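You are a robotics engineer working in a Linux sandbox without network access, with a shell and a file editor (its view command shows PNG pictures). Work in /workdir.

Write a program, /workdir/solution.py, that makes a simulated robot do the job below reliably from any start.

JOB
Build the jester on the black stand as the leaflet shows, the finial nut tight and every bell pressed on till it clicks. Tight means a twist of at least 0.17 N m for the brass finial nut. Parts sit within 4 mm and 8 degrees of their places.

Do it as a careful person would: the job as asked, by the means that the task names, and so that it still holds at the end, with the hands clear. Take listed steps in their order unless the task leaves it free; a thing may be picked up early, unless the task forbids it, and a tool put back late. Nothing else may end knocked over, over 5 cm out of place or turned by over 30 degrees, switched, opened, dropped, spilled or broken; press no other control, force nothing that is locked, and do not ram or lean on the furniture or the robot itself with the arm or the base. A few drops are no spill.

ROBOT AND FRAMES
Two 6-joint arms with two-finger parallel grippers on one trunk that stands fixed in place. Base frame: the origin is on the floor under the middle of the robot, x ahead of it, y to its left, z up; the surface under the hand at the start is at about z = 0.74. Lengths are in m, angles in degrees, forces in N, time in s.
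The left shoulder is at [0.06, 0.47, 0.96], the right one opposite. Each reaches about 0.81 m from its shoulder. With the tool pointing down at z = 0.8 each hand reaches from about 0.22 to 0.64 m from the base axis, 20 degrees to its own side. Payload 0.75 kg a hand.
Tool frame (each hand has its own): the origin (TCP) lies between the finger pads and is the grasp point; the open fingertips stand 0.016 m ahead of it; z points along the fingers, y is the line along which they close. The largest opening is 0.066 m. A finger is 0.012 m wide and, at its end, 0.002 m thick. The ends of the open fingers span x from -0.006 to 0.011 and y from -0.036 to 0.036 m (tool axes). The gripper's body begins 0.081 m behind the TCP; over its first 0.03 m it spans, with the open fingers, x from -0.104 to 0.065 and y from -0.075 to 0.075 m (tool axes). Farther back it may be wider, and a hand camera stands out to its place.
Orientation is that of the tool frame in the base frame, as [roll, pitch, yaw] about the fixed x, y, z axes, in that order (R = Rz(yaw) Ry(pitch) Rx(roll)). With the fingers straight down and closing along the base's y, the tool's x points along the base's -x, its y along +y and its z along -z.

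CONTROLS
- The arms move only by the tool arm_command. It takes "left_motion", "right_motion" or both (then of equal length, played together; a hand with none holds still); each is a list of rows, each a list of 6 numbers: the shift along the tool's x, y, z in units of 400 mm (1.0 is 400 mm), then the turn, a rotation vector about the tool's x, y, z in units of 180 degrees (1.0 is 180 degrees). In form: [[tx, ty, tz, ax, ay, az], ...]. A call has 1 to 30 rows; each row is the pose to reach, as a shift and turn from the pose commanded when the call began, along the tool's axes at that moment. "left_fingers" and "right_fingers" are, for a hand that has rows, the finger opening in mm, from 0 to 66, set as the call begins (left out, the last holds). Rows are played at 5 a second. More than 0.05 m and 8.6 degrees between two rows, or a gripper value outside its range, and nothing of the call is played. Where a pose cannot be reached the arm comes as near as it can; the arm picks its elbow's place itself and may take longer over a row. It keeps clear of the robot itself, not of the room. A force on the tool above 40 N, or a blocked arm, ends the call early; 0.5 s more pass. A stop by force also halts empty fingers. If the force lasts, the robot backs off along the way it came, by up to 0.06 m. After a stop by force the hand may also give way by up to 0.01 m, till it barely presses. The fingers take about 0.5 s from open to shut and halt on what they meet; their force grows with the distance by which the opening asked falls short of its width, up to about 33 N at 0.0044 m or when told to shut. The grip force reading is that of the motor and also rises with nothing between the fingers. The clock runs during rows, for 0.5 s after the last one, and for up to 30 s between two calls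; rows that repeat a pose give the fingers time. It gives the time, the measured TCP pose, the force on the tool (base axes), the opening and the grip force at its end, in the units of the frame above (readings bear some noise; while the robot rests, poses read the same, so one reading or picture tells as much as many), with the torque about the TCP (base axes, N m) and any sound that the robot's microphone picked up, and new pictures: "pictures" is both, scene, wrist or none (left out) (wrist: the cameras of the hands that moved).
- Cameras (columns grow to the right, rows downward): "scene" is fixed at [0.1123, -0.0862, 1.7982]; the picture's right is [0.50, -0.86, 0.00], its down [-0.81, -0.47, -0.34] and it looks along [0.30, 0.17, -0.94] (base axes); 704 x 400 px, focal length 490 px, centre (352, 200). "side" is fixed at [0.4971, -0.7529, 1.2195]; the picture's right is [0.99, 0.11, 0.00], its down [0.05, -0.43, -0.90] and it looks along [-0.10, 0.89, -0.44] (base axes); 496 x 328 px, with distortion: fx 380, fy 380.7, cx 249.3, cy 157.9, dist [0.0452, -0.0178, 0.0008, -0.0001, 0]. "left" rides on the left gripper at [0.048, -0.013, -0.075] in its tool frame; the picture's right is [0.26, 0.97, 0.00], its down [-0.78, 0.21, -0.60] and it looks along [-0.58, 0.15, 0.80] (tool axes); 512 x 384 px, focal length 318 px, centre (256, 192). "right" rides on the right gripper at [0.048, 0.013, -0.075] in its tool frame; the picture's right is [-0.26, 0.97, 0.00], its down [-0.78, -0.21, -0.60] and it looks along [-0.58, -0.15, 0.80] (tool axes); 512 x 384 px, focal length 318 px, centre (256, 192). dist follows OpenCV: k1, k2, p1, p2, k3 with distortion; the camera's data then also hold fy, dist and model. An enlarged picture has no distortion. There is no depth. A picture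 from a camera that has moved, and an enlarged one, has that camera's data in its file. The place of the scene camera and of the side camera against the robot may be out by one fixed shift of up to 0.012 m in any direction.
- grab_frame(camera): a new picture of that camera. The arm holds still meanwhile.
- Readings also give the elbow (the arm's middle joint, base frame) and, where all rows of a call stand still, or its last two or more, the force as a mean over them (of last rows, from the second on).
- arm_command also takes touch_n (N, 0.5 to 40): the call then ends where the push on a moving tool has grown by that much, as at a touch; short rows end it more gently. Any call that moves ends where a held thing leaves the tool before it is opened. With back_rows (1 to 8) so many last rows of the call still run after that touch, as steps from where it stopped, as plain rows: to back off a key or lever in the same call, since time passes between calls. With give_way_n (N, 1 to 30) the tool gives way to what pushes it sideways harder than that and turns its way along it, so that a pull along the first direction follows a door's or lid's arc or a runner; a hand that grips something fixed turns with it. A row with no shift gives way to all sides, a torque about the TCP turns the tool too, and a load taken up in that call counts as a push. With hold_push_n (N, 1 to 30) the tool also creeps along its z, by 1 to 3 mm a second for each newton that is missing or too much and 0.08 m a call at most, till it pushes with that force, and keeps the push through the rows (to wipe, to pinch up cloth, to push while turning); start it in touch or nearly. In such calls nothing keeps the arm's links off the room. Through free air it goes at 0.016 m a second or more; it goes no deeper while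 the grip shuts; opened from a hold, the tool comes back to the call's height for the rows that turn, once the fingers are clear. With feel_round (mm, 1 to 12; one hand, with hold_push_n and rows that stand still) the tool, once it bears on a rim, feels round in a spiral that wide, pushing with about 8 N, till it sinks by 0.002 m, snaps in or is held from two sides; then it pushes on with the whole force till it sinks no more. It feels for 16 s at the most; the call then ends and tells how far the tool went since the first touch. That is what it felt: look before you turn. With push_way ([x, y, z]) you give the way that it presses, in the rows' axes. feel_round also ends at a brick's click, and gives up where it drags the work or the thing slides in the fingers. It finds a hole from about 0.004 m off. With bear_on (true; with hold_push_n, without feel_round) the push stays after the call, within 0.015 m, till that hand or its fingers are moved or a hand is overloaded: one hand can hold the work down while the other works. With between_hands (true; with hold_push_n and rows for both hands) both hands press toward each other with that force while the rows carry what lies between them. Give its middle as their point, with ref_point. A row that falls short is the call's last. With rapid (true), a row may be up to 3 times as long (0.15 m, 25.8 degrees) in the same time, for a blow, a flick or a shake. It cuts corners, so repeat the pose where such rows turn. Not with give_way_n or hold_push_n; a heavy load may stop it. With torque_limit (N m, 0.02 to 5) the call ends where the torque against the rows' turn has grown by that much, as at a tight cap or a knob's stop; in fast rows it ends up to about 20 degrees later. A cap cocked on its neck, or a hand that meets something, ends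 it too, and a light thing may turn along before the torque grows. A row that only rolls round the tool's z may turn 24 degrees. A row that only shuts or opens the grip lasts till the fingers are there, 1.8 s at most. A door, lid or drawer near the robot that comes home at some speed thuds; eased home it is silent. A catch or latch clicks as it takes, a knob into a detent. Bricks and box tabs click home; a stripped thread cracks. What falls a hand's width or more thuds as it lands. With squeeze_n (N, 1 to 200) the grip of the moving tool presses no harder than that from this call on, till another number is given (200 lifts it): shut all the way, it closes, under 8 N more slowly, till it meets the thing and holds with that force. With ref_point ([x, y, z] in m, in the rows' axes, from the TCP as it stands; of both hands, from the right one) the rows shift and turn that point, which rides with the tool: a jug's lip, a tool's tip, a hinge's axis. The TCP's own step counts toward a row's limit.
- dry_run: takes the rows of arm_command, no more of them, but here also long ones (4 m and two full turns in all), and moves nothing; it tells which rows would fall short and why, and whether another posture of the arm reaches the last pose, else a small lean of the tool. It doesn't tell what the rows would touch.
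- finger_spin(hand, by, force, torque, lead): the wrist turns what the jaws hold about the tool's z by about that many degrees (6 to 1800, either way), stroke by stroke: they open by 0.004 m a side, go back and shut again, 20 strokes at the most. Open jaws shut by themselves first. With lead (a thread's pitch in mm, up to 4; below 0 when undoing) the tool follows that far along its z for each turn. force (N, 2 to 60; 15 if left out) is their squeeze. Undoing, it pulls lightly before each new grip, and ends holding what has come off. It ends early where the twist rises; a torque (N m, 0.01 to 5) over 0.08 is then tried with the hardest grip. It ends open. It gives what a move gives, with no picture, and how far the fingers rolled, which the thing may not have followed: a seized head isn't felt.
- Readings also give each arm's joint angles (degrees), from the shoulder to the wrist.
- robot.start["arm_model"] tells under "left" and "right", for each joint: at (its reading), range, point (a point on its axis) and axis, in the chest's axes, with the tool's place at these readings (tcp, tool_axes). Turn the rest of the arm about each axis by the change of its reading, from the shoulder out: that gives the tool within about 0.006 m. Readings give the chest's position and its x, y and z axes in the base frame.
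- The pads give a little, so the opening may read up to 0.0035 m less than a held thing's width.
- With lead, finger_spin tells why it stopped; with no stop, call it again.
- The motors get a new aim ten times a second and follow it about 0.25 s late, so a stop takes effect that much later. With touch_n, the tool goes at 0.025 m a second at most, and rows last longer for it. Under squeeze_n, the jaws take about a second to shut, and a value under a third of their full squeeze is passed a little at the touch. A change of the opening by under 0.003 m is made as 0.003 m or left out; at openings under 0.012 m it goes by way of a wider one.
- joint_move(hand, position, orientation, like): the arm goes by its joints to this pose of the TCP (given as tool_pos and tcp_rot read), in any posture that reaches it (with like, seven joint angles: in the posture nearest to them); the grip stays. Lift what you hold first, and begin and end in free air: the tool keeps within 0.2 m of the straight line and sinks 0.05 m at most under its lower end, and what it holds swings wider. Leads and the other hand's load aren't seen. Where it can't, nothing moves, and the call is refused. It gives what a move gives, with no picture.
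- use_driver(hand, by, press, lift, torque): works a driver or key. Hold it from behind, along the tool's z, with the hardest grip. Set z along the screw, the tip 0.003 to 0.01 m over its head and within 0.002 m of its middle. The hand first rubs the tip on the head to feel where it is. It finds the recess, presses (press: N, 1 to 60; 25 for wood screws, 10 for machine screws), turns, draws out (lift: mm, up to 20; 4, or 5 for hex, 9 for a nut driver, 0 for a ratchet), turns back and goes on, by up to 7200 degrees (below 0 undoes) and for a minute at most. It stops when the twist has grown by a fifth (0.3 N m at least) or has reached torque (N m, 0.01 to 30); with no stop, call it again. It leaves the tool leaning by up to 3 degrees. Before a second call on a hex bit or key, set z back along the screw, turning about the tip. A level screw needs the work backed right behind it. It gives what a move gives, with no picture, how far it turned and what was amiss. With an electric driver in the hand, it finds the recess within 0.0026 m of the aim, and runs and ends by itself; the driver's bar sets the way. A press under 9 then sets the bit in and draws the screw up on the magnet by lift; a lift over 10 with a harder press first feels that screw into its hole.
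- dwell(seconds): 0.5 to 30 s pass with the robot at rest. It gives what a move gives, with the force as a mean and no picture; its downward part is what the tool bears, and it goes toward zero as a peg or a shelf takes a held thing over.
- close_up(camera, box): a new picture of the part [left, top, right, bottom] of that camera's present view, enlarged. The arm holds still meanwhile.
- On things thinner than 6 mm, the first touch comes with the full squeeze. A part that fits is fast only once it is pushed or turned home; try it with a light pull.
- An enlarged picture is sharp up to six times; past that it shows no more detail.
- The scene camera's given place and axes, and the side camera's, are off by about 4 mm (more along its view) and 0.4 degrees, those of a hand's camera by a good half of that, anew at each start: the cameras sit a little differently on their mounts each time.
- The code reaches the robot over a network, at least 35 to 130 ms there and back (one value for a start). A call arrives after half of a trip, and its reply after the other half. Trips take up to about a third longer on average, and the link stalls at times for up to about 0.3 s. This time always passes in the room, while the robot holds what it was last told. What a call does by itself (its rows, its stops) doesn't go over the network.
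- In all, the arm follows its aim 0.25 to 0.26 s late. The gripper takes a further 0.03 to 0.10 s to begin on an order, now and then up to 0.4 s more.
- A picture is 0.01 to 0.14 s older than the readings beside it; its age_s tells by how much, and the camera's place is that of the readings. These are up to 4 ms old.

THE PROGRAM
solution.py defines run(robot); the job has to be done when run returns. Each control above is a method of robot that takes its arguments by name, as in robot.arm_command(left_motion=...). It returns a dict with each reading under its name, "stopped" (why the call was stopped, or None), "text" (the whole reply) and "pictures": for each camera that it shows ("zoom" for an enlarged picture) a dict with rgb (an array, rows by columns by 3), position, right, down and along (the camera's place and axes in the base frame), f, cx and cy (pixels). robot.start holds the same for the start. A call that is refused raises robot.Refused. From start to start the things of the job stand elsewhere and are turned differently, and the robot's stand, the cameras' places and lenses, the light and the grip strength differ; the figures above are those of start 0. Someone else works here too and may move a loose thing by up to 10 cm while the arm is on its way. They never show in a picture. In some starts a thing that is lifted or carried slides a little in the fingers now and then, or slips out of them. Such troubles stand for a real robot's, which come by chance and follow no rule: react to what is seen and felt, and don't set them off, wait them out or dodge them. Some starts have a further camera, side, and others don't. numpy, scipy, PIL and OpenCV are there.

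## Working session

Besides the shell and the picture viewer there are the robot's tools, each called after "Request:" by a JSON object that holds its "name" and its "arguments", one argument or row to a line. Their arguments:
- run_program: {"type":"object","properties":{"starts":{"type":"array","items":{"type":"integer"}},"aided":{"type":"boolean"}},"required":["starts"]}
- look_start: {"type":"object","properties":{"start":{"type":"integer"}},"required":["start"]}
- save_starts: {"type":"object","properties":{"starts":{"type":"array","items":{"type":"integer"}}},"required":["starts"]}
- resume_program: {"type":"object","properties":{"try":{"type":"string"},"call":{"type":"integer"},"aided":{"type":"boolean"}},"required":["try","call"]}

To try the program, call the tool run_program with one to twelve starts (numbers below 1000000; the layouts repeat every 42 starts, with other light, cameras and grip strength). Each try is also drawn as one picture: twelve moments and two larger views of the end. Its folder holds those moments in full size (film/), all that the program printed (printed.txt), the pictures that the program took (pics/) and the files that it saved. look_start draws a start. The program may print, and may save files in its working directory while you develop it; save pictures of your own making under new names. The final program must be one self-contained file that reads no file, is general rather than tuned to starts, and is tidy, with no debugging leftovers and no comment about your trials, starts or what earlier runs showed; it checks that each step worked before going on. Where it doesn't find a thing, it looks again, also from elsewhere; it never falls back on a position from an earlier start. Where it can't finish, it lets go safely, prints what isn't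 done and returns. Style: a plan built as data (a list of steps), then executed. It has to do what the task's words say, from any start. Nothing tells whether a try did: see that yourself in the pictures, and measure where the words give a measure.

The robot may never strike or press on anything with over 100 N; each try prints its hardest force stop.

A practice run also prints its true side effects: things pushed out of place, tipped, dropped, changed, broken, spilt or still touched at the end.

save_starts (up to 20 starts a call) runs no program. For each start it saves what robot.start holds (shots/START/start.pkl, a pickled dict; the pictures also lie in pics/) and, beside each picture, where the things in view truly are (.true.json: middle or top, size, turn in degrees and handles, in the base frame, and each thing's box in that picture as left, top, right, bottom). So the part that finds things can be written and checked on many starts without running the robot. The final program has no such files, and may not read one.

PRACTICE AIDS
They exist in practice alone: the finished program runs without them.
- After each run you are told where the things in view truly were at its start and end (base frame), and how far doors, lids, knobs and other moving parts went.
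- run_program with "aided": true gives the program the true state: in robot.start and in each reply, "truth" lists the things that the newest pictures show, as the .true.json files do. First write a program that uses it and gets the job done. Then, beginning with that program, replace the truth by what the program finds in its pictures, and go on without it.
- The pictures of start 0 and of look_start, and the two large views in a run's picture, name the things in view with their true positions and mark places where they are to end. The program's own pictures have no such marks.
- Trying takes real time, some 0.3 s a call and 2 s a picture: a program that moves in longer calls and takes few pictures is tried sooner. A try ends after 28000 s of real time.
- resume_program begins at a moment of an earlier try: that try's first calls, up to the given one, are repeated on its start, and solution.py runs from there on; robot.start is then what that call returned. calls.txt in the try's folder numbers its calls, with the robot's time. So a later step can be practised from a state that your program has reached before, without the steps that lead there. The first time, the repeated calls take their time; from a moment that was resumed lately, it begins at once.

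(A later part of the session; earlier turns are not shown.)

```bash
cd /workdir && cat src/i_handling.py src/k_hands.py
```

```text
# ---------------------------------------------------------------- choosing grasps

LIFT = 0.03
STAND_OFF = 0.045
LEAST_ROOM = 0.6 * MM
DETOUR = 5.


def backed(pose, distance):
    return pose @ shift(-np.multiply.outer(distance, Z))


def spins(count):
    return turn(Z, np.arange(count) * 2 * np.pi / count)


def present_grasp(arm):
    width = np.array([arm.width + 2 * MM])
    return Grasps(inverse(arm.grip)[None], width, np.minimum(width + 7 * MM, FULLY_OPEN), np.zeros(1))


def rough_strain(arm, tools, grace=0.):
    """The strain of a stack of tool poses, quickly reckoned; infinite where the palm would be in the table."""
    strains = np.full(tools.shape[:-2], np.inf)
    lowest = (tools[..., 2, :3] @ PALM.quads[:, 0].T).min(-1) + tools[..., 2, 3]
    wrists = origin(tools) - arm.chain.hand * tools[..., :3, 2] - arm.chain.shoulder
    possible = (lowest > TABLE_Z + 6 * MM) & (norm(wrists, axis=-1) < arm.chain.upper + arm.chain.fore + 0.03)
    if possible.any():
        strains[possible] = strain(arm.chain.joints(tools[possible], rounds=1), grace)
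    return strains


class Holds:
    """How well an arm can hold a thing by each of some grasps, at any of some poses and lifted from there."""

    def __init__(self, bench, arm, thing, grasps, poses, rise):
        last_resort = grasps is thing.kind.makeshifts and bench.setbacks > 1
        self.arm, self.rise, self.room = arm, rise, Room(bench, arm, bench.bodies(thing), last_resort)
        self.grasps, self.poses = grasps, np.reshape(poses, (-1, 4, 4))
        tools = self.poses[:, None] @ grasps.frame
        self.grace = GRACE * (grasps is not thing.kind.grasps)
        self.strains = sum(rough_strain(arm, at, self.grace) / 2 for at in (tools, shift(rise * Z) @ tools))
        self.strains += bench.whims(len(grasps.cost))
        for side in FINGERS:
            n, k = np.nonzero(self.strains < np.inf)
            fingers = tools[n, k] @ shift(side * grasps.opening[k, None] / 2 * Y)
            touching = self.room.room_for(carry(fingers, thinned(FINGERS[side].points, 8 * MM))) < LEAST_ROOM
            self.strains[n[touching], k[touching]] = np.inf
        self.costs = self.strains.min(0)
        self.cramps = {}

    def cramp(self, tool, grasp):
        """The cost of the nearness of other things to the hand; infinite if it would touch them."""
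        lifts = shift(np.linspace(0, self.rise, int(self.rise / 0.015) + 2)[:, None] * Z) @ tool
        q = self.arm.chain.joints(np.r_[backed(tool, np.array([0, 0.01, 0.025, STAND_OFF])), lifts])
        room = self.room.clearance(q[:4], grasp.opening).min() if leeway(q).min() > -self.grace else 0
        if room > LEAST_ROOM:
            room = min(room, self.room.clearance(q[4:], grasp.width).min())
        return 0.2 + (3.5 * MM / room) ** 1.7 if room > LEAST_ROOM else np.inf

    def handiness(self, bench, thing, poses):
        """For each pose in which the thing might lie, about what it costs to bring it here from there."""
        totals = self.grasps.cost + self.costs
        some = np.argsort(totals)[:1500:1 + len(totals) // 1000]
        picks = Holds(bench, self.arm, thing, self.grasps[some], poses, LIFT)
        return np.minimum((picks.strains + totals[some]).min(1), 15 + 3 * bench.dice.random(len(poses)))

    def best(self, k):
        """The least cost of holding by one grasp, and the pose for it."""
        best = np.inf, None
        for n in np.argsort(self.strains[:, k]):
            if self.strains[n, k] + 0.2 >= best[0]:
                break
            tool = self.poses[n] @ self.grasps.frame[k]
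            key = tuple(np.round(tool.ravel(), 4))
            if key not in self.cramps:
                self.cramps[key] = self.cramp(tool, self.grasps[k])
            best = cheapest([best, (self.strains[n, k] + self.cramps[key], self.poses[n])])
        return best


def best_grasp(*holds, patience=300):
    """The cost of the grasp that suits all the holds best, and that grasp."""
    least = holds[0].grasps.cost + sum(hold.costs for hold in holds)
    best = np.inf, None
    for k in np.argsort(least)[:patience]:
        cost = least[k]
        if cost + 0.3 >= best[0]:
            break
        for hold in holds:
            cost = cost + hold.best(k)[0] - hold.costs[k] if cost < best[0] else np.inf
        best = cheapest([best, (cost, holds[0].grasps[k])])
    return best


def open_place(room, y):
    """A point over the bench, low and near the robot, with space for both hands round it."""
    places = lattice(np.arange(0.3, 0.46, 0.03), [y], MAT_Z + np.arange(0.1, 0.3, 0.02))
    return places[np.argmin(places @ [1.5, 0, 1] - 3 * np.minimum(room.tree.query(places)[0], 0.11))]


class Meeting:
    """How well a thing held by each of some grasps can be passed in the air to the hand that is to seat it."""

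    def __init__(self, bench, thing, grasps, puts):
        self.bench, self.thing, self.grasps, self.puts = bench, thing, grasps, puts
        self.taker, self.giver = puts.arm, bench.other(puts.arm)
        self.grace, self.margin = (GRACE, 3 * MM) if self.giver.held else (0, 6 * MM)
        places = [open_place(puts.room, y) for y in (-0.08, 0, 0.08)]
        turns = attitudes(thing.kind, 90) @ shift(-thing.kind.shape.middle)
        self.poses = (shift(places)[:, None] @ turns).reshape(-1, 4, 4)
        self.takes = []
        for k in np.argsort(puts.grasps.cost + puts.costs)[np.unique(np.geomspace(1, 600, 70).astype(int)) - 1]:
            take, cost = puts.grasps[k], puts.best(k)[0]
            if cost < np.inf:
                self.takes.append((cost + take.cost + rough_strain(self.taker, self.poses @ take.frame), take))
        self.costs = np.full(len(grasps.cost), min((costs.min() for costs, _ in self.takes), default=np.inf) + 2)

    def best(self, k):
        """The least cost for one grasp of the giver's, the thing's pose at the meeting, and the taker's grasp."""
        given = self.grasps.frame[k]
        hand, strains = cKDTree(carry(given, HAND)), rough_strain(self.giver, self.poses @ given, self.grace)
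        options = []
        for costs, take in self.takes:
            if norm(carry(given, FINGERTIP) - carry(take.frame, FINGERTIP)) > 9 * MM + self.margin:
                apart = hand.query(carry(take.frame, HAND), distance_upper_bound=0.02)[0].min()
                if apart > self.margin:
                    totals = costs + strains + 8 * MM / apart
                    options += [(totals[n], self.poses[n], take) for n in np.argsort(totals)[:4] if totals[n] < np.inf]
        for cost, pose, take in sorted(options, key=lambda option: option[0])[:12]:
            giving = self.giver.chain.joints(backed(pose @ given, np.array([0, STAND_OFF])))
            taking = self.taker.chain.joints(backed(pose @ take.frame, np.array([0, STAND_OFF])))
            others, offering = self.bench.bodies(self.thing), self.giver.bodies(giving[0])[2:]
            if (min(leeway(giving).min(), leeway(taking).min()) > -self.grace
                    and self.puts.room.room_for(carry(pose, self.thing.kind.shape.skin)) > 4 * self.margin
                    and Room(self.bench, self.giver, others).clearance(giving, 0.03).min() > 4 * self.margin
                    and Room(self.bench, self.taker, others + offering).clearance(taking, 0.03).min() > 4 * self.margin):
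                return cost, pose, take
        return np.inf, None, None


def resting_poses(bench, thing, arms):
    """Sets of poses for setting a thing down where the mat is free and the arms reach it, the best first."""
    shape = thing.kind.shape
    spots = carry(bench.mat, lattice(np.arange(-0.15, 0.151, 0.015), np.arange(-0.39, 0.391, 0.015), [0]))
    taken = cKDTree(np.concatenate([carry(pose, other.skin)[:, :2] for other, pose in bench.bodies(thing)]))
    room = (taken.query(spots[:, :2])[0] - shape.radius) * bench.on_mat(spots, 0.025 + shape.radius / 2)
    costs = 0.05 / np.clip(room, 1e-6, 0.08) + sum((norm(spots - arm.chain.shoulder, axis=1) / 0.6) ** 6 for arm in arms)
    steady = list(turn(X, np.array([90, -90] if thing.kind in HORNS else [0]) * DEG))
    as_it_lay, as_held = [frame(rotvec_of(thing.lay))], [frame(rotvec_of(thing.pose))]
    for lifts, families in [([0, 3], [steady, as_it_lay])] * 2 + [([0, 6, 15, 25], [steady, as_it_lay, as_held])] * 3:
        spot = spots[costs.argmin()]
        costs[norm(spots - spot, axis=1) < 0.05] += 1
        for family, lift in itertools.product(families, lifts):
            turns = np.concatenate([spins(ROUND) @ attitude for attitude in family])
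            low = swing(turns, shape.skin)[..., 2].min(-1) - lift * MM
            yield shift(spot - swing(turns, shape.middle) * [1, 1, 0] - low[:, None] * Z) @ turns


# ---------------------------------------------------------------- taking, passing and setting down

PINCH = FINGERTIP - 4 * MM * Z
EXACT = 0.05 * MM


def close_on(bench, arm, thing, grasp, squeeze=200):
    """Takes a last look at a thing, brings the fingers round it and shuts them."""
    kind = thing.kind
    bench.make_way_for(arm)
    arm.fingers(grasp.opening)
    bench.travel(arm, arm.chain.joints(backed(thing.pose @ grasp.frame, STAND_OFF)))
    bench.sight_grid(arm)
    picture = bench.shoot(arm, thing.middle, kind.shape.radius + 8 * MM)
    metres, degrees = (1.5 * MM, 2.5) if bench.other(arm).held else ([1.5 * MM, 1.5 * MM, 0.3 * MM], [0.7, 0.7, 1.5])
    seen = bench.refit(thing, free(metres, degrees, about=thing.middle - origin(thing.pose)), [picture])
    if seen.share < 0.45 * kind.clarity:
        raise Setback('the %s has moved' % kind.name)
    tool = seen.pose @ grasp.frame
    arm.glide(backed(tool, 0.03))
    arm.settle(backed(tool, 0.02), tool[:3, 2], within=0.6 * MM)
    arm.glide(tool, 3 * MM)
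    if norm(carry(arm.pose, FINGERTIP) - carry(tool, FINGERTIP)) > 4 * MM:
        raise Setback('the fingers do not get round the %s' % kind.name)
    arm.fingers(0, 7, squeeze_n=squeeze)
    if arm.width < 0.8 * grasp.width - 3 * MM:
        raise Setback('the fingers missed the %s' % kind.name)
    grip = inverse(arm.pose) @ seen.pose
    arm.held, arm.grip = thing, shift(-carry(grip @ grasp.frame, PINCH)[1] * Y) @ grip


def slit_poses(arm, picture):
    """For places along the fingers, the pose of the held bell that lays the slits in its top on dark lines."""
    bell, pose = arm.held.kind, arm.pose @ arm.grip
    centre, radius = carry(pose, bell.shape.middle), bell.grasps.width[0] / 2
    sight = origin(picture.pose) - centre
    pixels = MM * picture.focal / norm(sight)
    light = np.log(cv2.GaussianBlur(picture.rgb.mean(2), (0, 0), 0.15 * pixels) + 8)
    disc = cv2.getStructuringElement(cv2.MORPH_ELLIPSE, (2 * int(0.9 * pixels) + 1,) * 2)
    lines = cv2.GaussianBlur(ramp(cv2.morphologyEx(light, cv2.MORPH_BLACKHAT, disc), 0.15, 0.6), (0, 0), 0.25 * pixels)
    pitch, roll, yaw = lattice(range(-150, 151, 5), range(-24, 25, 6), range(-42, 43, 6)).T * DEG
    turns = turn(arm.pose[:3, 1], pitch) @ turn(arm.pose[:3, 0], roll) @ frame(rotvec_of(pose)) @ turn(Z, yaw)
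    spokes = swing(turns, swing(tool_axes(*lattice(range(0, 360, 90), range(4, 56, 7)).T * DEG), -Z))
    facing = ramp(spokes @ unit(sight), 0.2, 0.5)
    for middle in centre + np.outer(np.r_[0:-13:-1.5, 1.5, 3] * MM, arm.pose[:3, 2]):
        marks = dot(sample(lines, picture.project(middle + radius * spokes)) - 0.2, facing) + np.cos(pitch) - roll ** 2
        yield shift(middle) @ turns[marks.argmax()] @ shift(-bell.shape.middle)


def slipped_poses(arm):
    """The held thing's supposed pose, and those after the turns that it may make between the fingers."""
    wide = arm.held.kind.lean > 90
    slips = lattice([0, -20, 20], [0, -20, 20, -40, 40], [0, -22, 22]) if wide else np.outer([0, -12, 12], Y)
    return arm.pose @ frame(slips * DEG, PINCH) @ shift(-PINCH) @ arm.grip


def fit_grip(bench, arm, pictures):
    """Finds out from pictures how the held thing sits in the fingers."""
    thing, kind = arm.held, arm.held.kind
    poses = list(slit_poses(arm, pictures[0])) if kind in BELLS else slipped_poses(arm)
    freedom = free([MM, 0.4 * MM, MM], [2, 3, 2], arm.pose, swing(arm.pose, PINCH - origin(arm.grip)))
    seen = bench.refit(thing, freedom, pictures, poses[:1], SLIT_BELLS.get(kind))
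    if kind in BELLS or seen.share < 0.9 * kind.clarity:
        other = bench.refit(thing, freedom * (1 if kind in BELLS else 3), pictures, poses, SLIT_BELLS.get(kind))
        seen = seen.or_else(other, 1.25)
    if seen.share < 0.45 * kind.clarity:
        raise Setback('the %s is not made out in the fingers' % kind.name)
    thing.pose, arm.grip = seen.pose, inverse(arm.pose) @ seen.pose


def check_grip(bench, arm):
    """Looks at the held thing; returns the picture."""
    picture = bench.shoot(arm, arm.held.middle, min(arm.held.kind.shape.radius + 12 * MM, 0.055))
    picture.slack = EXACT
    fit_grip(bench, arm, [picture])
    return picture


def draw_out(bench, arm, rack):
    """Draws a horn upright out of the loose rack; where that comes along, it goes back and tries at a slight lean."""
    horn, start = arm.held, arm.pose

    def look():
        check_grip(bench, arm)
        seen = bench.refit(rack, free(2.5 * MM, 1.5, about=tenon - origin(rack.pose)), [bench.shoot(arm)])
        return carry(seen.pose @ inverse(rack.pose), tenon)[2] if seen.share > 0.4 * RACK.clarity else np.nan

    def go(height):
        arm.glide(frame(lean, tenon + height * Z) @ upright @ inverse(arm.grip), 2 * MM)

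    tenon = carry(horn.pose, -TENON / 2 * MM * Z)
    rest, leans = look(), itertools.cycle(np.r_[[0 * Z], np.c_[ring_of(2.5 * DEG, 4), [0] * 4]])
    tenon, upright = carry(horn.pose, -TENON / 2 * MM * Z), turn(Z, azimuth(horn.pose[:3, 0])) @ shift(TENON / 2 * MM * Z)
    lean, drawn = next(leans), 0.
    for _ in range(10):
        go(drawn + 8 * MM)
        if look() > rest + 3 * MM:
            lean = next(leans)
            go(max(drawn - 2 * MM, 0))
        drawn = horn.pose[2, 3] - tenon[2] - TENON / 2 * MM
        if drawn > (TENON + 2) * MM:
            return follow_rack(bench, rack, [bench.shoot(arm)])
    arm.glide(start, 2 * MM)
    let_go(arm)
    raise Setback('the %s sticks in the rack' % horn.kind.name)


def lift_off(bench, arm):
    """Takes the held thing straight up till it is free."""
    thing, end = arm.held, shift(lift_for(bench, arm.held) * Z) @ arm.pose
    for rack in bench.those(RACK) * (thing.kind in HORNS):
        if (abs(carry(inverse(rack.pose) @ thing.pose, -TENON * MM * Z)) < [0.015, 0.1, 0.02]).all():
            draw_out(bench, arm, rack)
    arm.glide(end)


def pick_up(bench, arm, thing, grasp, squeeze=200):
    thing.lay = thing.pose
    close_on(bench, arm, thing, grasp, squeeze)
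    lift_off(bench, arm)
    arm.fingers(0, 2, squeeze_n=200)
    check_grip(bench, arm)


def lift_for(bench, thing):
    """How far a thing has to go straight up to be free."""
    post = carry(bench.those(STAND)[0].pose, POST_TOP * MM * Z) - origin(thing.pose)
    return max(LIFT, post[2] + 0.015) if norm(post[:2]) < 10 * MM else LIFT


def let_go(arm):
    arm.held = None
    arm.fingers(arm.width + 10 * MM)
    arm.glide(backed(arm.pose, STAND_OFF), 4 * MM)


def set_down(bench, arm, puts=None):
    """Sets the held thing down where it will be easy to take again, for these puts if any are given."""
    thing = arm.held
    for poses in resting_poses(bench, thing, [arm, puts.arm] if puts and thing.kind not in HORNS else bench.arms):
        holds = Holds(bench, arm, thing, present_grasp(arm), poses, LIFT)
        if holds.best(0)[0] < np.inf:
            holds.strains += puts.handiness(bench, thing, poses)[:, None] if puts else 0
            pose = holds.best(0)[1]
            tool = pose @ inverse(arm.grip)
            with contextlib.suppress(NoWay):
                bench.make_way_for(arm)
                bench.travel(arm, arm.chain.joints(shift(LIFT * Z) @ tool))
                arm.settle(shift(8 * MM * Z) @ tool, -Z, within=1.5 * MM)
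                arm.glide(shift(-1.5 * MM * Z) @ tool, 2 * MM)
                return let_go(arm)
    raise Setback('there is no way to set the %s down' % thing.kind.name)


def hand_over(bench, giver, puts):
    thing, taker = giver.held, puts.arm
    cost, pose, grasp = Meeting(bench, thing, present_grasp(giver), puts).best(0)
    if cost == np.inf:
        raise Setback('the %s cannot be passed on as it is held' % thing.kind.name)
    bench.travel(giver, giver.chain.joints(pose @ inverse(giver.grip)))
    check_grip(bench, giver)
    close_on(bench, taker, thing, grasp)
    let_go(giver)
    check_grip(bench, taker)
    bench.park(giver)


def easiest_pick(bench, thing):
    """The cost, the grasp and the arm for just getting hold of a thing, be it awkwardly."""
    return cheapest((*best_grasp(Holds(bench, arm, thing, grasps, thing.pose, lift_for(bench, thing))), arm)
                    for arm in bench.arms for grasps in (thing.kind.grasps, thing.kind.makeshifts))


def relay(bench, thing, puts=None):
    """Moves a thing to a handier place on the mat."""
    cost, grasp, arm = easiest_pick(bench, thing)
    if cost == np.inf:
        raise Setback('neither hand can get hold of the %s' % thing.kind.name)
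    pick_up(bench, arm, thing, grasp, 12)
    set_down(bench, arm, puts)


def fetch(bench, thing, seats, rise, sight_seat):
    """Gets a thing into a hand that can seat it, by way of the other hand or the mat if need be; returns that arm."""
    kind = thing.kind
    for detour in DETOUR * np.array([1, 3, 20, 20]):
        inspect(bench, thing)
        picks = {arm: Holds(bench, arm, thing, kind.grasps, thing.pose, lift_for(bench, thing)) for arm in bench.arms}
        puts = {arm: Holds(bench, arm, thing, kind.grasps, seats, rise) for arm in bench.arms}
        put_cost, _, fitter = cheapest((*best_grasp(puts[arm]), arm) for arm in bench.arms)
        if put_cost == np.inf:
            raise Setback('neither hand can bring the %s to its place' % kind.name)
        ways = [(*best_grasp(picks[arm], puts[arm]), arm, arm) for arm in bench.arms]
        if kind in HORNS and cheapest(ways)[0] > DETOUR:
            ways += [(*best_grasp(picks[giver], Meeting(bench, thing, kind.grasps, puts[taker]), patience=50), giver, taker)
                     for giver, taker in itertools.permutations(bench.arms) if picks[giver].costs.min() < np.inf]
        cost, grasp, picker, arm = cheapest(ways)
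        if cost < DETOUR or cost < easiest_pick(bench, thing)[0] + put_cost + detour:
            sight_seat(arm)
            pick_up(bench, picker, thing, grasp)
            if picker is not arm:
                hand_over(bench, picker, puts[arm])
            return arm
        relay(bench, thing, puts[fitter])
    raise Setback('the %s does not come to lie handily' % kind.name)
```

```bash
cd /workdir && cat src/b_shapes.py src/j_survey.py
```

```text
# ---------------------------------------------------------------- shapes

ANY, PURPLE, YELLOW, RED, GREEN, WHITE, DARK, WOOD, SILVER = PAINTS = range(9)


def polygon(radii, count):
    """Points round a closed outline whose corners lie at equal angles."""
    angles = np.linspace(0, 2 * np.pi, len(radii) + 1)
    corners = np.append(radii, radii[0]) * np.exp(1j * angles)
    return np.interp(np.arange(count) * 2 * np.pi / count, angles, corners)


def square(side):
    return [side / 2, side / 2 ** 0.5] * 4


def loft(sections, paints, count=32, at=(0, 0)):
    """Level outlines (radius or corner radii, height; in mm), and the paint between each two."""
    rings = []
    for radii, height in sections:
        flat = polygon(radii if np.ndim(radii) else [radii] * count, count) + complex(*at)
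        rings.append(np.stack([flat.real, flat.imag, np.full(count, height)], -1))
    return np.array(rings) * MM, paints


def bar(sections, paint=DARK):
    """A closed run of rectangles (height, x from, x to, y from, y to; in mm)."""
    rings = [[(x1, y0, z), (x1, y1, z), (x0, y1, z), (x0, y0, z)] for z, x0, x1, y0, y1 in sections]
    ends = [0.99 * np.mean(ring, 0) + 0.01 * np.array(ring) for ring in (rings[0], rings[-1])]
    return np.array(ends[:1] + rings + ends[1:]) * MM, paint


def subdivided(counts):
    """For items cut into so many pieces: each piece's item, and the share of it at the piece's middle."""
    item = np.repeat(np.arange(len(counts)), counts)
    return item, (np.arange(len(item)) - (np.cumsum(counts) - counts)[item] + 0.5) / counts[item]


class Shape:
    """A painted surface of four-cornered faces, with points along its edges and all over its skin."""

    def __init__(self, *lofts, grain=2 * MM, middle=None):
        quads, paints, neighbours = [], [], []
        for rings, paint in lofts:
            ahead = np.roll(rings, -1, 1)
            faces = np.stack([rings[:-1], ahead[:-1], ahead[1:], rings[1:]], 2)
            index = sum(map(len, quads)) + np.arange(faces[..., 0, 0].size).reshape(faces.shape[:2])
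            neighbours.append(np.stack([np.roll(index, -1, 1), np.r_[index[1:], index[-1:]]], -1).reshape(-1, 2))
            paints.append(np.array([np.broadcast_to(p, index.shape[1]) for p in
                                    (paint if isinstance(paint, list) else [paint] * len(index))]).ravel())
            quads.append(faces.reshape(-1, 4, 3))
        self.quads, self.paints = np.concatenate(quads), np.concatenate(paints)
        a, b, c, d = np.moveaxis(self.quads, 1, 0)
        self.normals = unit(np.cross(c - a, d - b))
        self.middle = (a.min(0) + c.max(0)) / 2 if middle is None else middle
        self.radius = norm(self.quads - self.middle, axis=-1).max()

        starts, runs = np.r_[b, c], np.r_[c - b, d - c]
        lengths = norm(runs, axis=1)
        counts = (lengths / (0.7 * grain)).astype(int) + 1
        edge, share = subdivided(counts)
        self.points, self.runs = starts[edge] + share[:, None] * runs[edge], (runs / counts[:, None])[edge]
        self.sides = np.stack([np.tile(np.arange(len(a)), 2), np.concatenate(neighbours).T.ravel()], -1)[edge]
        self.marked = ((dot(*self.normals[self.sides.T]) < np.cos(28 * DEG))
                       | np.not_equal(*self.paints[self.sides.T]))

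        face, u = subdivided((np.maximum(norm(b - a, axis=1), norm(c - d, axis=1)) * 2 / grain).astype(int) + 1)
        low, high = a[face] + u[:, None] * (b - a)[face], d[face] + u[:, None] * (c - d)[face]
        strip, v = subdivided((norm(high - low, axis=1) * 2 / grain).astype(int) + 1)
        skin = low[strip] + v[:, None] * (high - low)[strip]
        kept = sparse(skin, grain)
        self.skin, self.skin_faces = skin[kept], face[strip[kept]]


def sparse(points, grain):
    """The numbers of some of the points, about a grain apart."""
    return np.unique(np.round(points / grain) @ [1, 1e3, 1e6], return_index=True)[1]


def thinned(points, grain):
    return points[sparse(points, grain)]


def ring_of(radius, count, first=0.):
    angles = first + np.arange(count) * 2 * np.pi / count
    return radius * np.stack([np.cos(angles), np.sin(angles)], -1)


def bored(sections, paints, count=32):
    """A loft with the square hole for the post through it."""
    ends = [(square(8.4), sections[k][1]) for k in (0, -1)]
    return loft(ends[:1] + sections + ends[::-1], [ANY] + paints + [DARK], count)


def dots(radius):
    return [loft([(1.8, 4), (1.8, 4.02), (0.01, 4.02)], WHITE, 8, at) for at in ring_of(radius, 8)]


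def pin(x, y, z):
    return loft([(2.3, z), (2.3, z + 3.2), (1.2, z + PIN_LENGTH), (0.01, z + PIN_LENGTH)], ANY, 12, (x, y))


def ruff_shape():
    rim, field = [58, 42.1, 76, 42.1] * 4, [55.15, 39.4, 70.55, 39.4] * 4
    plate = bored([(rim, 0), (rim, 4), (field, 4), (15, 4), (15, 14.6), (11, 16)], [YELLOW] * 2 + [PURPLE] * 4)
    return Shape(plate, *dots(39), *[pin(*at) for at in RUFF_PINS])


def frill_shape():
    rim = [45, 29.1] * 8
    return Shape(bored([(rim, 0), (rim, 4), (13, 4), (13, 11.6), (9.5, 13)], [YELLOW] * 5), *dots(30.4))


def head_shape():
    heights = np.linspace(0, 56, 15)
    radii = CubicSpline(np.linspace(0, 56, 7), [12.7, 23.15, 26.55, 27.87, 27.7, 26.35, 24])(heights)
    face = np.where(abs(wrapped(np.arange(0.5, 48) * 7.5 - 45, 360)) < 97.5, WHITE, DARK)
    return Shape(bored(list(zip(radii, heights)), [face] * 14 + [np.where(face == WHITE, WHITE, ANY)], 48))


def crown_shape():
    band = bored([(29.4, 0), (29.5, 2.5), (30.1, 18.2), (30.2, 20.4), (28.6, 22)], [YELLOW, ANY, YELLOW, RED, RED], 48)
    hole = [(square(8.5), 22.02), (square(8.4), 22.02), (0.01, 22.02)]
    return Shape(band, *[loft(hole, [RED, DARK], 8, at) for at in ring_of(CROWN_HOLE[0], 4)])


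def nut_shape():
    sections = [(0.01, 0), (11.3, 0), (12.5, 2.2), (12.5, 13.7), (4.8, 17.3), (6.5, 21.6), (4, 25.7), (0.01, 26.8)]
    return Shape(loft(sections, YELLOW), grain=1.5 * MM)


def bell_shape(radius, middle, paint, slits=()):
    """slits: the headings of the dark slits across its top."""
    def arc(start, end, count, rise=0.):
        return [((radius + rise) * np.cos(a), middle + (radius + rise) * np.sin(a)) for a in np.linspace(start, end, count)]

    body = arc(np.arcsin((4.6 - middle) / radius), -0.06, 5) + [(radius + 0.55, middle)] + arc(0.06, 1.57, 9)
    slit = np.array([[(x, -0.4, z), (x, 0.4, z)] for x, z in arc(34 * DEG, 146 * DEG, 11, 0.15)]) * MM
    return Shape(loft([(0.01, 4), (2.5, 0), (6.25, 0), (6.25, 4)] + body, paint, 24),
                 *[(carry(turn(Z, heading * DEG), slit), DARK) for heading in slits], grain=1.5 * MM, middle=middle * MM * Z)


def horn_line(u):
    """Middle, direction and radius (mm) of a horn, from its foot (0) to its tip (8)."""
    knots = [(0, 0, 3.45, 8.4), (0.5, 0, 11.5, 8.6), (3.8, 0, 20.7, 8.3), (9.25, 0, 29.05, 7.65), (17.25, 0, 35.5, 7.05),
             (25.4, 0, 40.5, 6.45), (33.15, 0, 45.75, 5.85), (38.15, 0, 52.55, 5), (38.85, 0, 58.5, 4.65)]
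    line = CubicSpline(range(9), knots, bc_type=((1, [0, 0, 8.5, 0]), (1, [0, 0, 6.5, -0.4])))
    return line(u)[:, :3], unit(line(u, 1)[:, :3]), line(u)[:, 3]


def horn_shape(paint):
    middles, ways, radii = horn_line(np.linspace(0, 8, 25))
    rings = middles[:, None] + radii[:, None, None] * (ring_of(1, 20) @ np.stack([np.cross(Y, ways), 0 * ways + Y], 1))
    tenon = loft([(0.01, -TENON), (square(5.6), -TENON), (square(8.1), 3 - TENON), (square(8.1), 0)], WOOD, 8)
    bands = [loft([(0.01, low), (radius, low), (radius, high), (0.01, high)], YELLOW, 20, (x, 0))
             for x, radius, low, high in ((0, 8.4, 0, 3.45), (HORN_PIN[0], 5.45, 58.5, HORN_PIN[2]))]
    return Shape((rings * MM, paint), tenon, *bands, pin(*HORN_PIN), grain=1.5 * MM)


def stand_shape():
    foot = loft([(70, 0), (70, 12), (60, 15), (24.3, 17.3), (19.8, 29), (22, 37), (22, 38), (square(8), 38)], DARK, 48)
    post = loft([(square(8), 38), (square(8), 141), (square(5.6), 144), (0.01, 144)], YELLOW, 8)
    return Shape(foot, post, loft([(2.9, 144), (2.9, 154.4), (1.9, 156), (0.01, 156)], YELLOW, 16))


def rack_shape():
    socket = [(square(11), 24), (square(10.6), 24.02), (square(8.6), 23.6), (0.01, 23.6)]
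    return Shape(bar([(z, -50, 50, -110, 110) for z in (0, 24)], WOOD),
                 *[loft(socket, [WOOD, ANY, DARK], 8, (0, y)) for y in (-84, -28, 28, 84)], grain=3 * MM)


def leaflet_shape():
    """With its prop; only the foot of the page is painted, as the hands' cameras see little more."""
    sections = [(height, 0.577 * height, 155, -210, 210) for height in (0, 60, 260)]
    return Shape(bar(sections, [ANY, (ANY, ANY, WHITE, ANY), ANY, ANY]), grain=6 * MM)


def finger_shape(sides, opening=0):
    """One finger or both; only the edges of the front part are exact, so only those are kept."""
    rim = [(-1.4, 16), (8.4, 16), (20, -37.5), (28, -42), (31, -50), (24, -72), (-20, -72), (-25, -50), (-22, -37.5)]
    slot = [(2.1, -1.6), (2.2, -1.6), (9, -37.5), (11, -43), (19, -50), (19, -53), (-13, -53), (-13, -50), (-12, -37.5)]
    inner, outer = [7, 5.75, -0.1], [26, 22.7, 1.9]
    rings = np.array([[(x, opening / 2 + np.interp(z, [-72, -37.5, 16], depths), z) for x, z in outline]
                      for outline, depths in ((rim, inner), (rim, outer), (slot, outer), (slot, inner), (rim, inner),
                                              (rim, np.add(inner, 0.01)))])
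    shape = Shape(*[(rings[:, ::side] * [MM, side * MM, MM], DARK) for side in sides], grain=3 * MM)
    front = shape.points[:, 2] > -26 * MM
    shape.points, shape.runs, shape.sides, shape.marked = (
        values[front] for values in (shape.points, shape.runs, shape.sides, shape.marked))
    shape.skin = np.r_[shape.points, thinned(shape.skin, 7 * MM)]
    return shape


POST_TOP = 156
PIN_LENGTH = 4.8
TENON = 18.3
RUFF_PINS = np.c_[ring_of(57, 4, 45 * DEG), [4] * 4]
CROWN_HOLE = np.array([22, 0, 22])
HORN_PIN = np.array([38.85, 0, 60.2])
FINGERS = {side: finger_shape([side]) for side in (1, -1)}
OPEN = finger_shape((1, -1), 66.4)
FINGERTIP = np.array([3.3, 0, 16]) * MM
PALM = Shape(bar([(-101, -19, 27, -76, 76), (-74, -19, 27, -76, 76)]),
             bar([(-94, 27, 66, -26, 26), (-72, 42, 62, -26, 26)]),
             bar([(-136, -39, 14, -18, 18), (-86, -39, 14, -18, 18)]),
             bar([(-140, -80, -39, -22, 22), (-120, -108, -39, -22, 22), (-96, -98, -90, -22, 22)]),
             loft([(1, -235), (38, -225), (38, -136), (1, -136)], DARK, 8), grain=12 * MM)
HAND = np.r_[finger_shape((1, -1), 16).skin, finger_shape((1, -1), 30).skin, PALM.skin]
FOREARM = Shape(bar([(-30, -20, 290, -35, 35), (30, -20, 290, -35, 35)]), grain=25 * MM)


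# ---------------------------------------------------------------- kinds of things and how they are held

@dataclass
class Grasps:
    """Tool frames in a thing's own, each with the width held, the opening for going round it, and a cost."""
    frame: np.ndarray
    width: np.ndarray
    opening: np.ndarray
    cost: np.ndarray

    def __getitem__(self, which):
        return Grasps(self.frame[which], self.width[which], self.opening[which], self.cost[which])


@dataclass(eq=False)
class Kind:
    """clarity: the share of its edges that a good close picture shows; lean: how far it may lie tilted;
    makeshifts: grasps that only serve to get it out of an awkward place."""
    name: str
    shape: Shape
    paint: int
    symmetry: int
    clarity: float
    lean: int = 0
    grasps: Grasps = None
    makeshifts: Grasps = None


@dataclass(eq=False)
class Thing:
    """host: the thing on which it has been fitted; lay: its pose when it was last picked up."""
    kind: Kind
    pose: np.ndarray
    host: 'Thing' = None
    lay: np.ndarray = None
    tries: int = 0

    @property
    def body(self):
        return self.kind.shape, self.pose

    @property
    def middle(self):
        return carry(self.pose, self.kind.shape.middle)


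def round_grasps(width, height, floor, headings=range(0, 360, 15), lean_cost=2.5):
    """Grasps across a round body at a height, the fingertips staying above the floor (mm); then those from the side."""
    heading, pitch = lattice(headings, np.r_[np.arange(-52.5, 53, 7.5), -125, -100, -75, 75, 100, 125]).T * DEG
    from_above = abs(pitch) < 1
    beyond = np.minimum((height - floor - 5 * abs(np.sin(pitch))) / np.cos(pitch), height - floor)
    beyond = np.where(from_above, beyond, 0.6 * (height - floor)) * MM
    frames = shift(height * MM * Z) @ tool_axes(heading, pitch) @ shift(beyond[:, None] * Z - FINGERTIP)
    widths = np.full(len(frames), width * MM)
    costs = np.where(from_above, lean_cost * (pitch - 0.1) ** 2, 14)
    grasps = Grasps(frames, widths, np.minimum(widths + 10 * MM, FULLY_OPEN), costs)
    return grasps[from_above], grasps[~from_above]


def horn_grasps(places, skews, depths, slack):
    """Across the horn at places along it, so many degrees askew, the fingertips so many mm past its middle."""
    line, _, girths = horn_line(np.linspace(0, 8, 31))
    line, girths = np.r_[line, np.outer([-3, -7, -11, -15], Z)], np.r_[girths, [4.7] * 4]
    roll, pitch, flip = lattice(range(0, 360, 12), range(-60, 61, 10), [0, 180]).T * DEG
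    found = []
    for u, skew, depth in itertools.product(places, skews, depths):
        (middle,), (way,), (radius,) = horn_line([u]) if u > 0 else ([-11 * Z], [Z], [4.1])
        tips = (axes(way, Y, np.cross(way, Y), middle * MM) @ turn(X, roll) @ tool_axes(skew * DEG, pitch, flip)
                @ shift((depth - 2.5 * abs(np.sin(pitch)))[:, None] * MM * Z))
        x, y, z = np.moveaxis(carry(inverse(tips), line * MM), -1, 0) / MM
        outside = np.hypot(np.maximum(z, 0), np.maximum(abs(x) - 5 + 0.3 * np.minimum(z, 0), 0))
        bulge = abs(y) + np.sqrt(np.maximum(girths ** 2 - outside ** 2, 0)) + 0.1 * np.minimum(z + 5, 0)
        excess = np.maximum(np.where(outside < girths, bulge, 0).max(1) - radius, 0)
        costs = pitch ** 2 + 0.5 * excess + 0.08 * (u - 2.8) ** 2 + ((5 - depth) / 3) ** 2
        columns = tips @ shift(-FINGERTIP), 0 * costs + 2 * MM * radius, 2 * MM * (radius + excess + slack), costs
        found.append([column[excess < 1.3 + 0.2 * abs(skew)] for column in columns])
    return Grasps(*map(np.concatenate, zip(*found)))


HORN_GRASPS = (horn_grasps(np.arange(0.8, 6.1, 0.75), [0], [5], 4),
               horn_grasps([-1, 0.7, 1.6, 2.5, 3.4, 4.3, 5.2, 6.1, 7], [-36, -18, 0, 18, 36], [3, 0.5], 2.2))
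ROUND = 24
CLEAR_OF_NOSE = [*range(0, 91, 15), *range(180, 271, 15)]
LEAFLET = Kind('leaflet', leaflet_shape(), WHITE, 1, 0.6)
RACK = Kind('rack', rack_shape(), WOOD, 2, 0.7)
STAND = Kind('stand', stand_shape(), DARK, 4, 0.62)
RUFF = Kind('ruff', ruff_shape(), PURPLE, 4, 0.36, 5, *round_grasps(30, 11, 5.5))
FRILL = Kind('frill', frill_shape(), YELLOW, 4, 0.55, 10, *round_grasps(26, 9.5, 5.2))
HEAD = Kind('head', head_shape(), WHITE, 1, 0.6, 120, *round_grasps(55.6, 31, 20, CLEAR_OF_NOSE))
CROWN = Kind('crown', crown_shape(), RED, 4, 0.4, 10, *round_grasps(59.6, 12, 4))
NUT = Kind('nut', nut_shape(), YELLOW, ROUND, 0.52, 120, *round_grasps(25, 9, 3))
SILVER_BELL = Kind('silver bell', bell_shape(9.5, 12.15, SILVER), SILVER, ROUND, 0.46, 120,
                   *round_grasps(19, 12.2, 5.5, lean_cost=6))
GOLD_BELL = Kind('gold bell', bell_shape(8.5, 11.3, YELLOW), YELLOW, ROUND, 0.5, 120,
                 *round_grasps(17, 11.3, 5, lean_cost=6))
RED_HORN = Kind('red horn', horn_shape(RED), RED, 1, 0.6, 150, *HORN_GRASPS)
GREEN_HORN = Kind('green horn', horn_shape(GREEN), GREEN, 1, 0.52, 150, *HORN_GRASPS)
HORNS, BELLS = (RED_HORN, GREEN_HORN), (SILVER_BELL, GOLD_BELL)
SLIT_BELLS = {SILVER_BELL: bell_shape(9.5, 12.15, SILVER, (0, 90)), GOLD_BELL: bell_shape(8.5, 11.3, YELLOW, (0, 90))}
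STOCK = [RACK, LEAFLET, STAND, RUFF, FRILL, CROWN, HEAD, *HORNS * 2, NUT] + [GOLD_BELL] * 4 + [SILVER_BELL] * 4


# ---------------------------------------------------------------- looking over the bench

OUTLOOKS = {'left': [(0, 0.2, 0), (-0.04, 0.33, 80), (0.04, 0.3, 155), (-0.05, 0.08, -80), (0.03, 0.25, -155),
                     (0.02, -0.05, 40)],
            'right': [(-0.04, -0.1, 0), (0.12, -0.2, 80), (0.05, -0.3, 155), (-0.05, -0.33, -80),
                      (-0.03, -0.17, -155), (0.12, -0.38, -40)]}


def locate_mat(bench):
    for arm in bench.arms:
        arm.take_aim()
        bench.park(arm)
    shots = [reply['pictures']['scene'] for reply in (bench.robot.start, bench.robot.grab_frame(camera='scene'))]
    between_arms = lattice(np.arange(0.36, 0.58, 0.01), np.arange(-0.2, 0.3, 0.01), [MAT_Z])
    gain = Picture(shots[1], stated_pose(shots[1])).balance(between_arms)
    bench.mat, share = find_mat([Picture(shot, stated_pose(shot), gain) for shot in shots])
    if share < 0.3:
        raise Setback('the mat is not in sight')


def calibrate(bench, arm):
    """Calibrates an arm on the mat's grid and its camera on its fingers; returns the pictures taken."""
    chain, pictures, postures = arm.chain, [], []
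    for x, y, roll in OUTLOOKS[arm.side]:
        bench.overlook(arm, carry(bench.mat, [x, y, 0]), roll * DEG)
        if not pictures:
            places = lattice(np.arange(-0.14, 0.14, 0.005), np.arange(-0.38, 0.38, 0.005), [0])
            arm.gain = arm.gain * bench.shoot(arm).balance(carry(bench.mat, places))
        pictures.append(bench.sight_grid(arm))
        postures.append(arm.q)
    if len(arm.sightings) < 4:
        raise Setback('the %s camera does not make out the grid' % arm.side)
    from_tool = [Picture(picture.data, chain.mount, arm.gain, slack=0.) for picture in pictures]
    fingers = fit(OPEN, np.eye(4), free(2 * MM, 0.25, about=origin(chain.mount)), from_tool)
    chain.fix_camera(inverse(fingers.pose) @ chain.mount)
    chain.calibrate(arm.sightings)
    for picture, q in zip(pictures, postures):
        picture.pose, picture.hands[:2] = chain.predict(q)[0], arm.bodies(q)[:2]
    bench.park(arm)
    return pictures


def survey(bench):
    locate_mat(bench)
    take_stock(bench, [picture for arm in bench.arms for picture in calibrate(bench, arm)])


def take_stock(bench, pictures):
    """Looks in the pictures for all the things that are not known."""
    search = Search(bench, pictures, bench.things)
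    for number, kind in enumerate(STOCK):
        if len(bench.those(kind)) == STOCK[:number].count(kind):
            search.find(kind)


def look_for(bench, kind):
    """Looks round the place where a kind of thing was last missed, then ever wider, till a loose one is known."""
    missed = [thing.middle for thing in bench.phantoms if thing.kind is kind]
    rounds = [missed[-1] + np.c_[ring_of(0.06, 4), [0] * 4]] if missed and bench.setbacks < 2 else []
    rounds += [carry(bench.mat, lattice(xs, ys, [0])) for xs, ys in
               (([-0.07, 0.12], np.linspace(-0.4, 0.4, 6)), ([-0.1, 0.05, 0.2], np.linspace(-0.52, 0.48, 7)))]
    for points in rounds:
        pictures = []
        for number, point in enumerate(sorted(points, key=lambda point: point[1])):
            arm = bench.nearest_arm(point)
            bench.make_way_for(arm)
            bench.overlook(arm, np.r_[point[:2], MAT_Z], wrapped(2.2 * number, 5.2))
            pictures.append(bench.sight_grid(arm))
        take_stock(bench, pictures)
        if any(not thing.host for thing in bench.those(kind)):
            return
    raise Setback('no %s is in sight' % kind.name)


def follow_rack(bench, rack, pictures):
    seen = bench.refit(rack, free([4 * MM, 4 * MM, 0], [0, 0, 2.5]), pictures)
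    if seen.share > 0.4 * RACK.clarity and seen.length > 0.06:
        rack.pose = seen.pose


def inspect(bench, thing):
    """Finds out from close by just how a loose thing lies; forgets it if it is not there."""
    kind, arm, supposed = thing.kind, bench.nearest_arm(thing.middle), thing.pose
    for _ in range(3):
        whole, pictures = bench.views(arm, thing)
        for rack in bench.those(RACK):
            if (abs(carry(inverse(rack.pose), thing.middle)) < [0.11, 0.17, 0.1]).all():
                follow_rack(bench, rack, whole)
        before, others = thing.middle, bench.bodies(thing)
        seen = best_fit(kind, [thing.pose], 4 * MM, 8, pictures, others)
        for _ in range(1 + (kind in HORNS)):
            seen = best_fit(kind, look_alikes(kind, seen.pose), 2.5 * MM, 12, pictures, others)
        if seen.share < 0.25 * kind.clarity or kind in BELLS and bench.is_taken(carry(seen.pose, kind.shape.middle), thing):
            break
        thing.pose = seen.pose
        if seen.share > 0.62 * kind.clarity and norm(thing.middle - before) < 6 * MM:
            return
    thing.pose = supposed
    bench.forget(thing)
    raise Setback('the %s is not where it was' % kind.name)
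```

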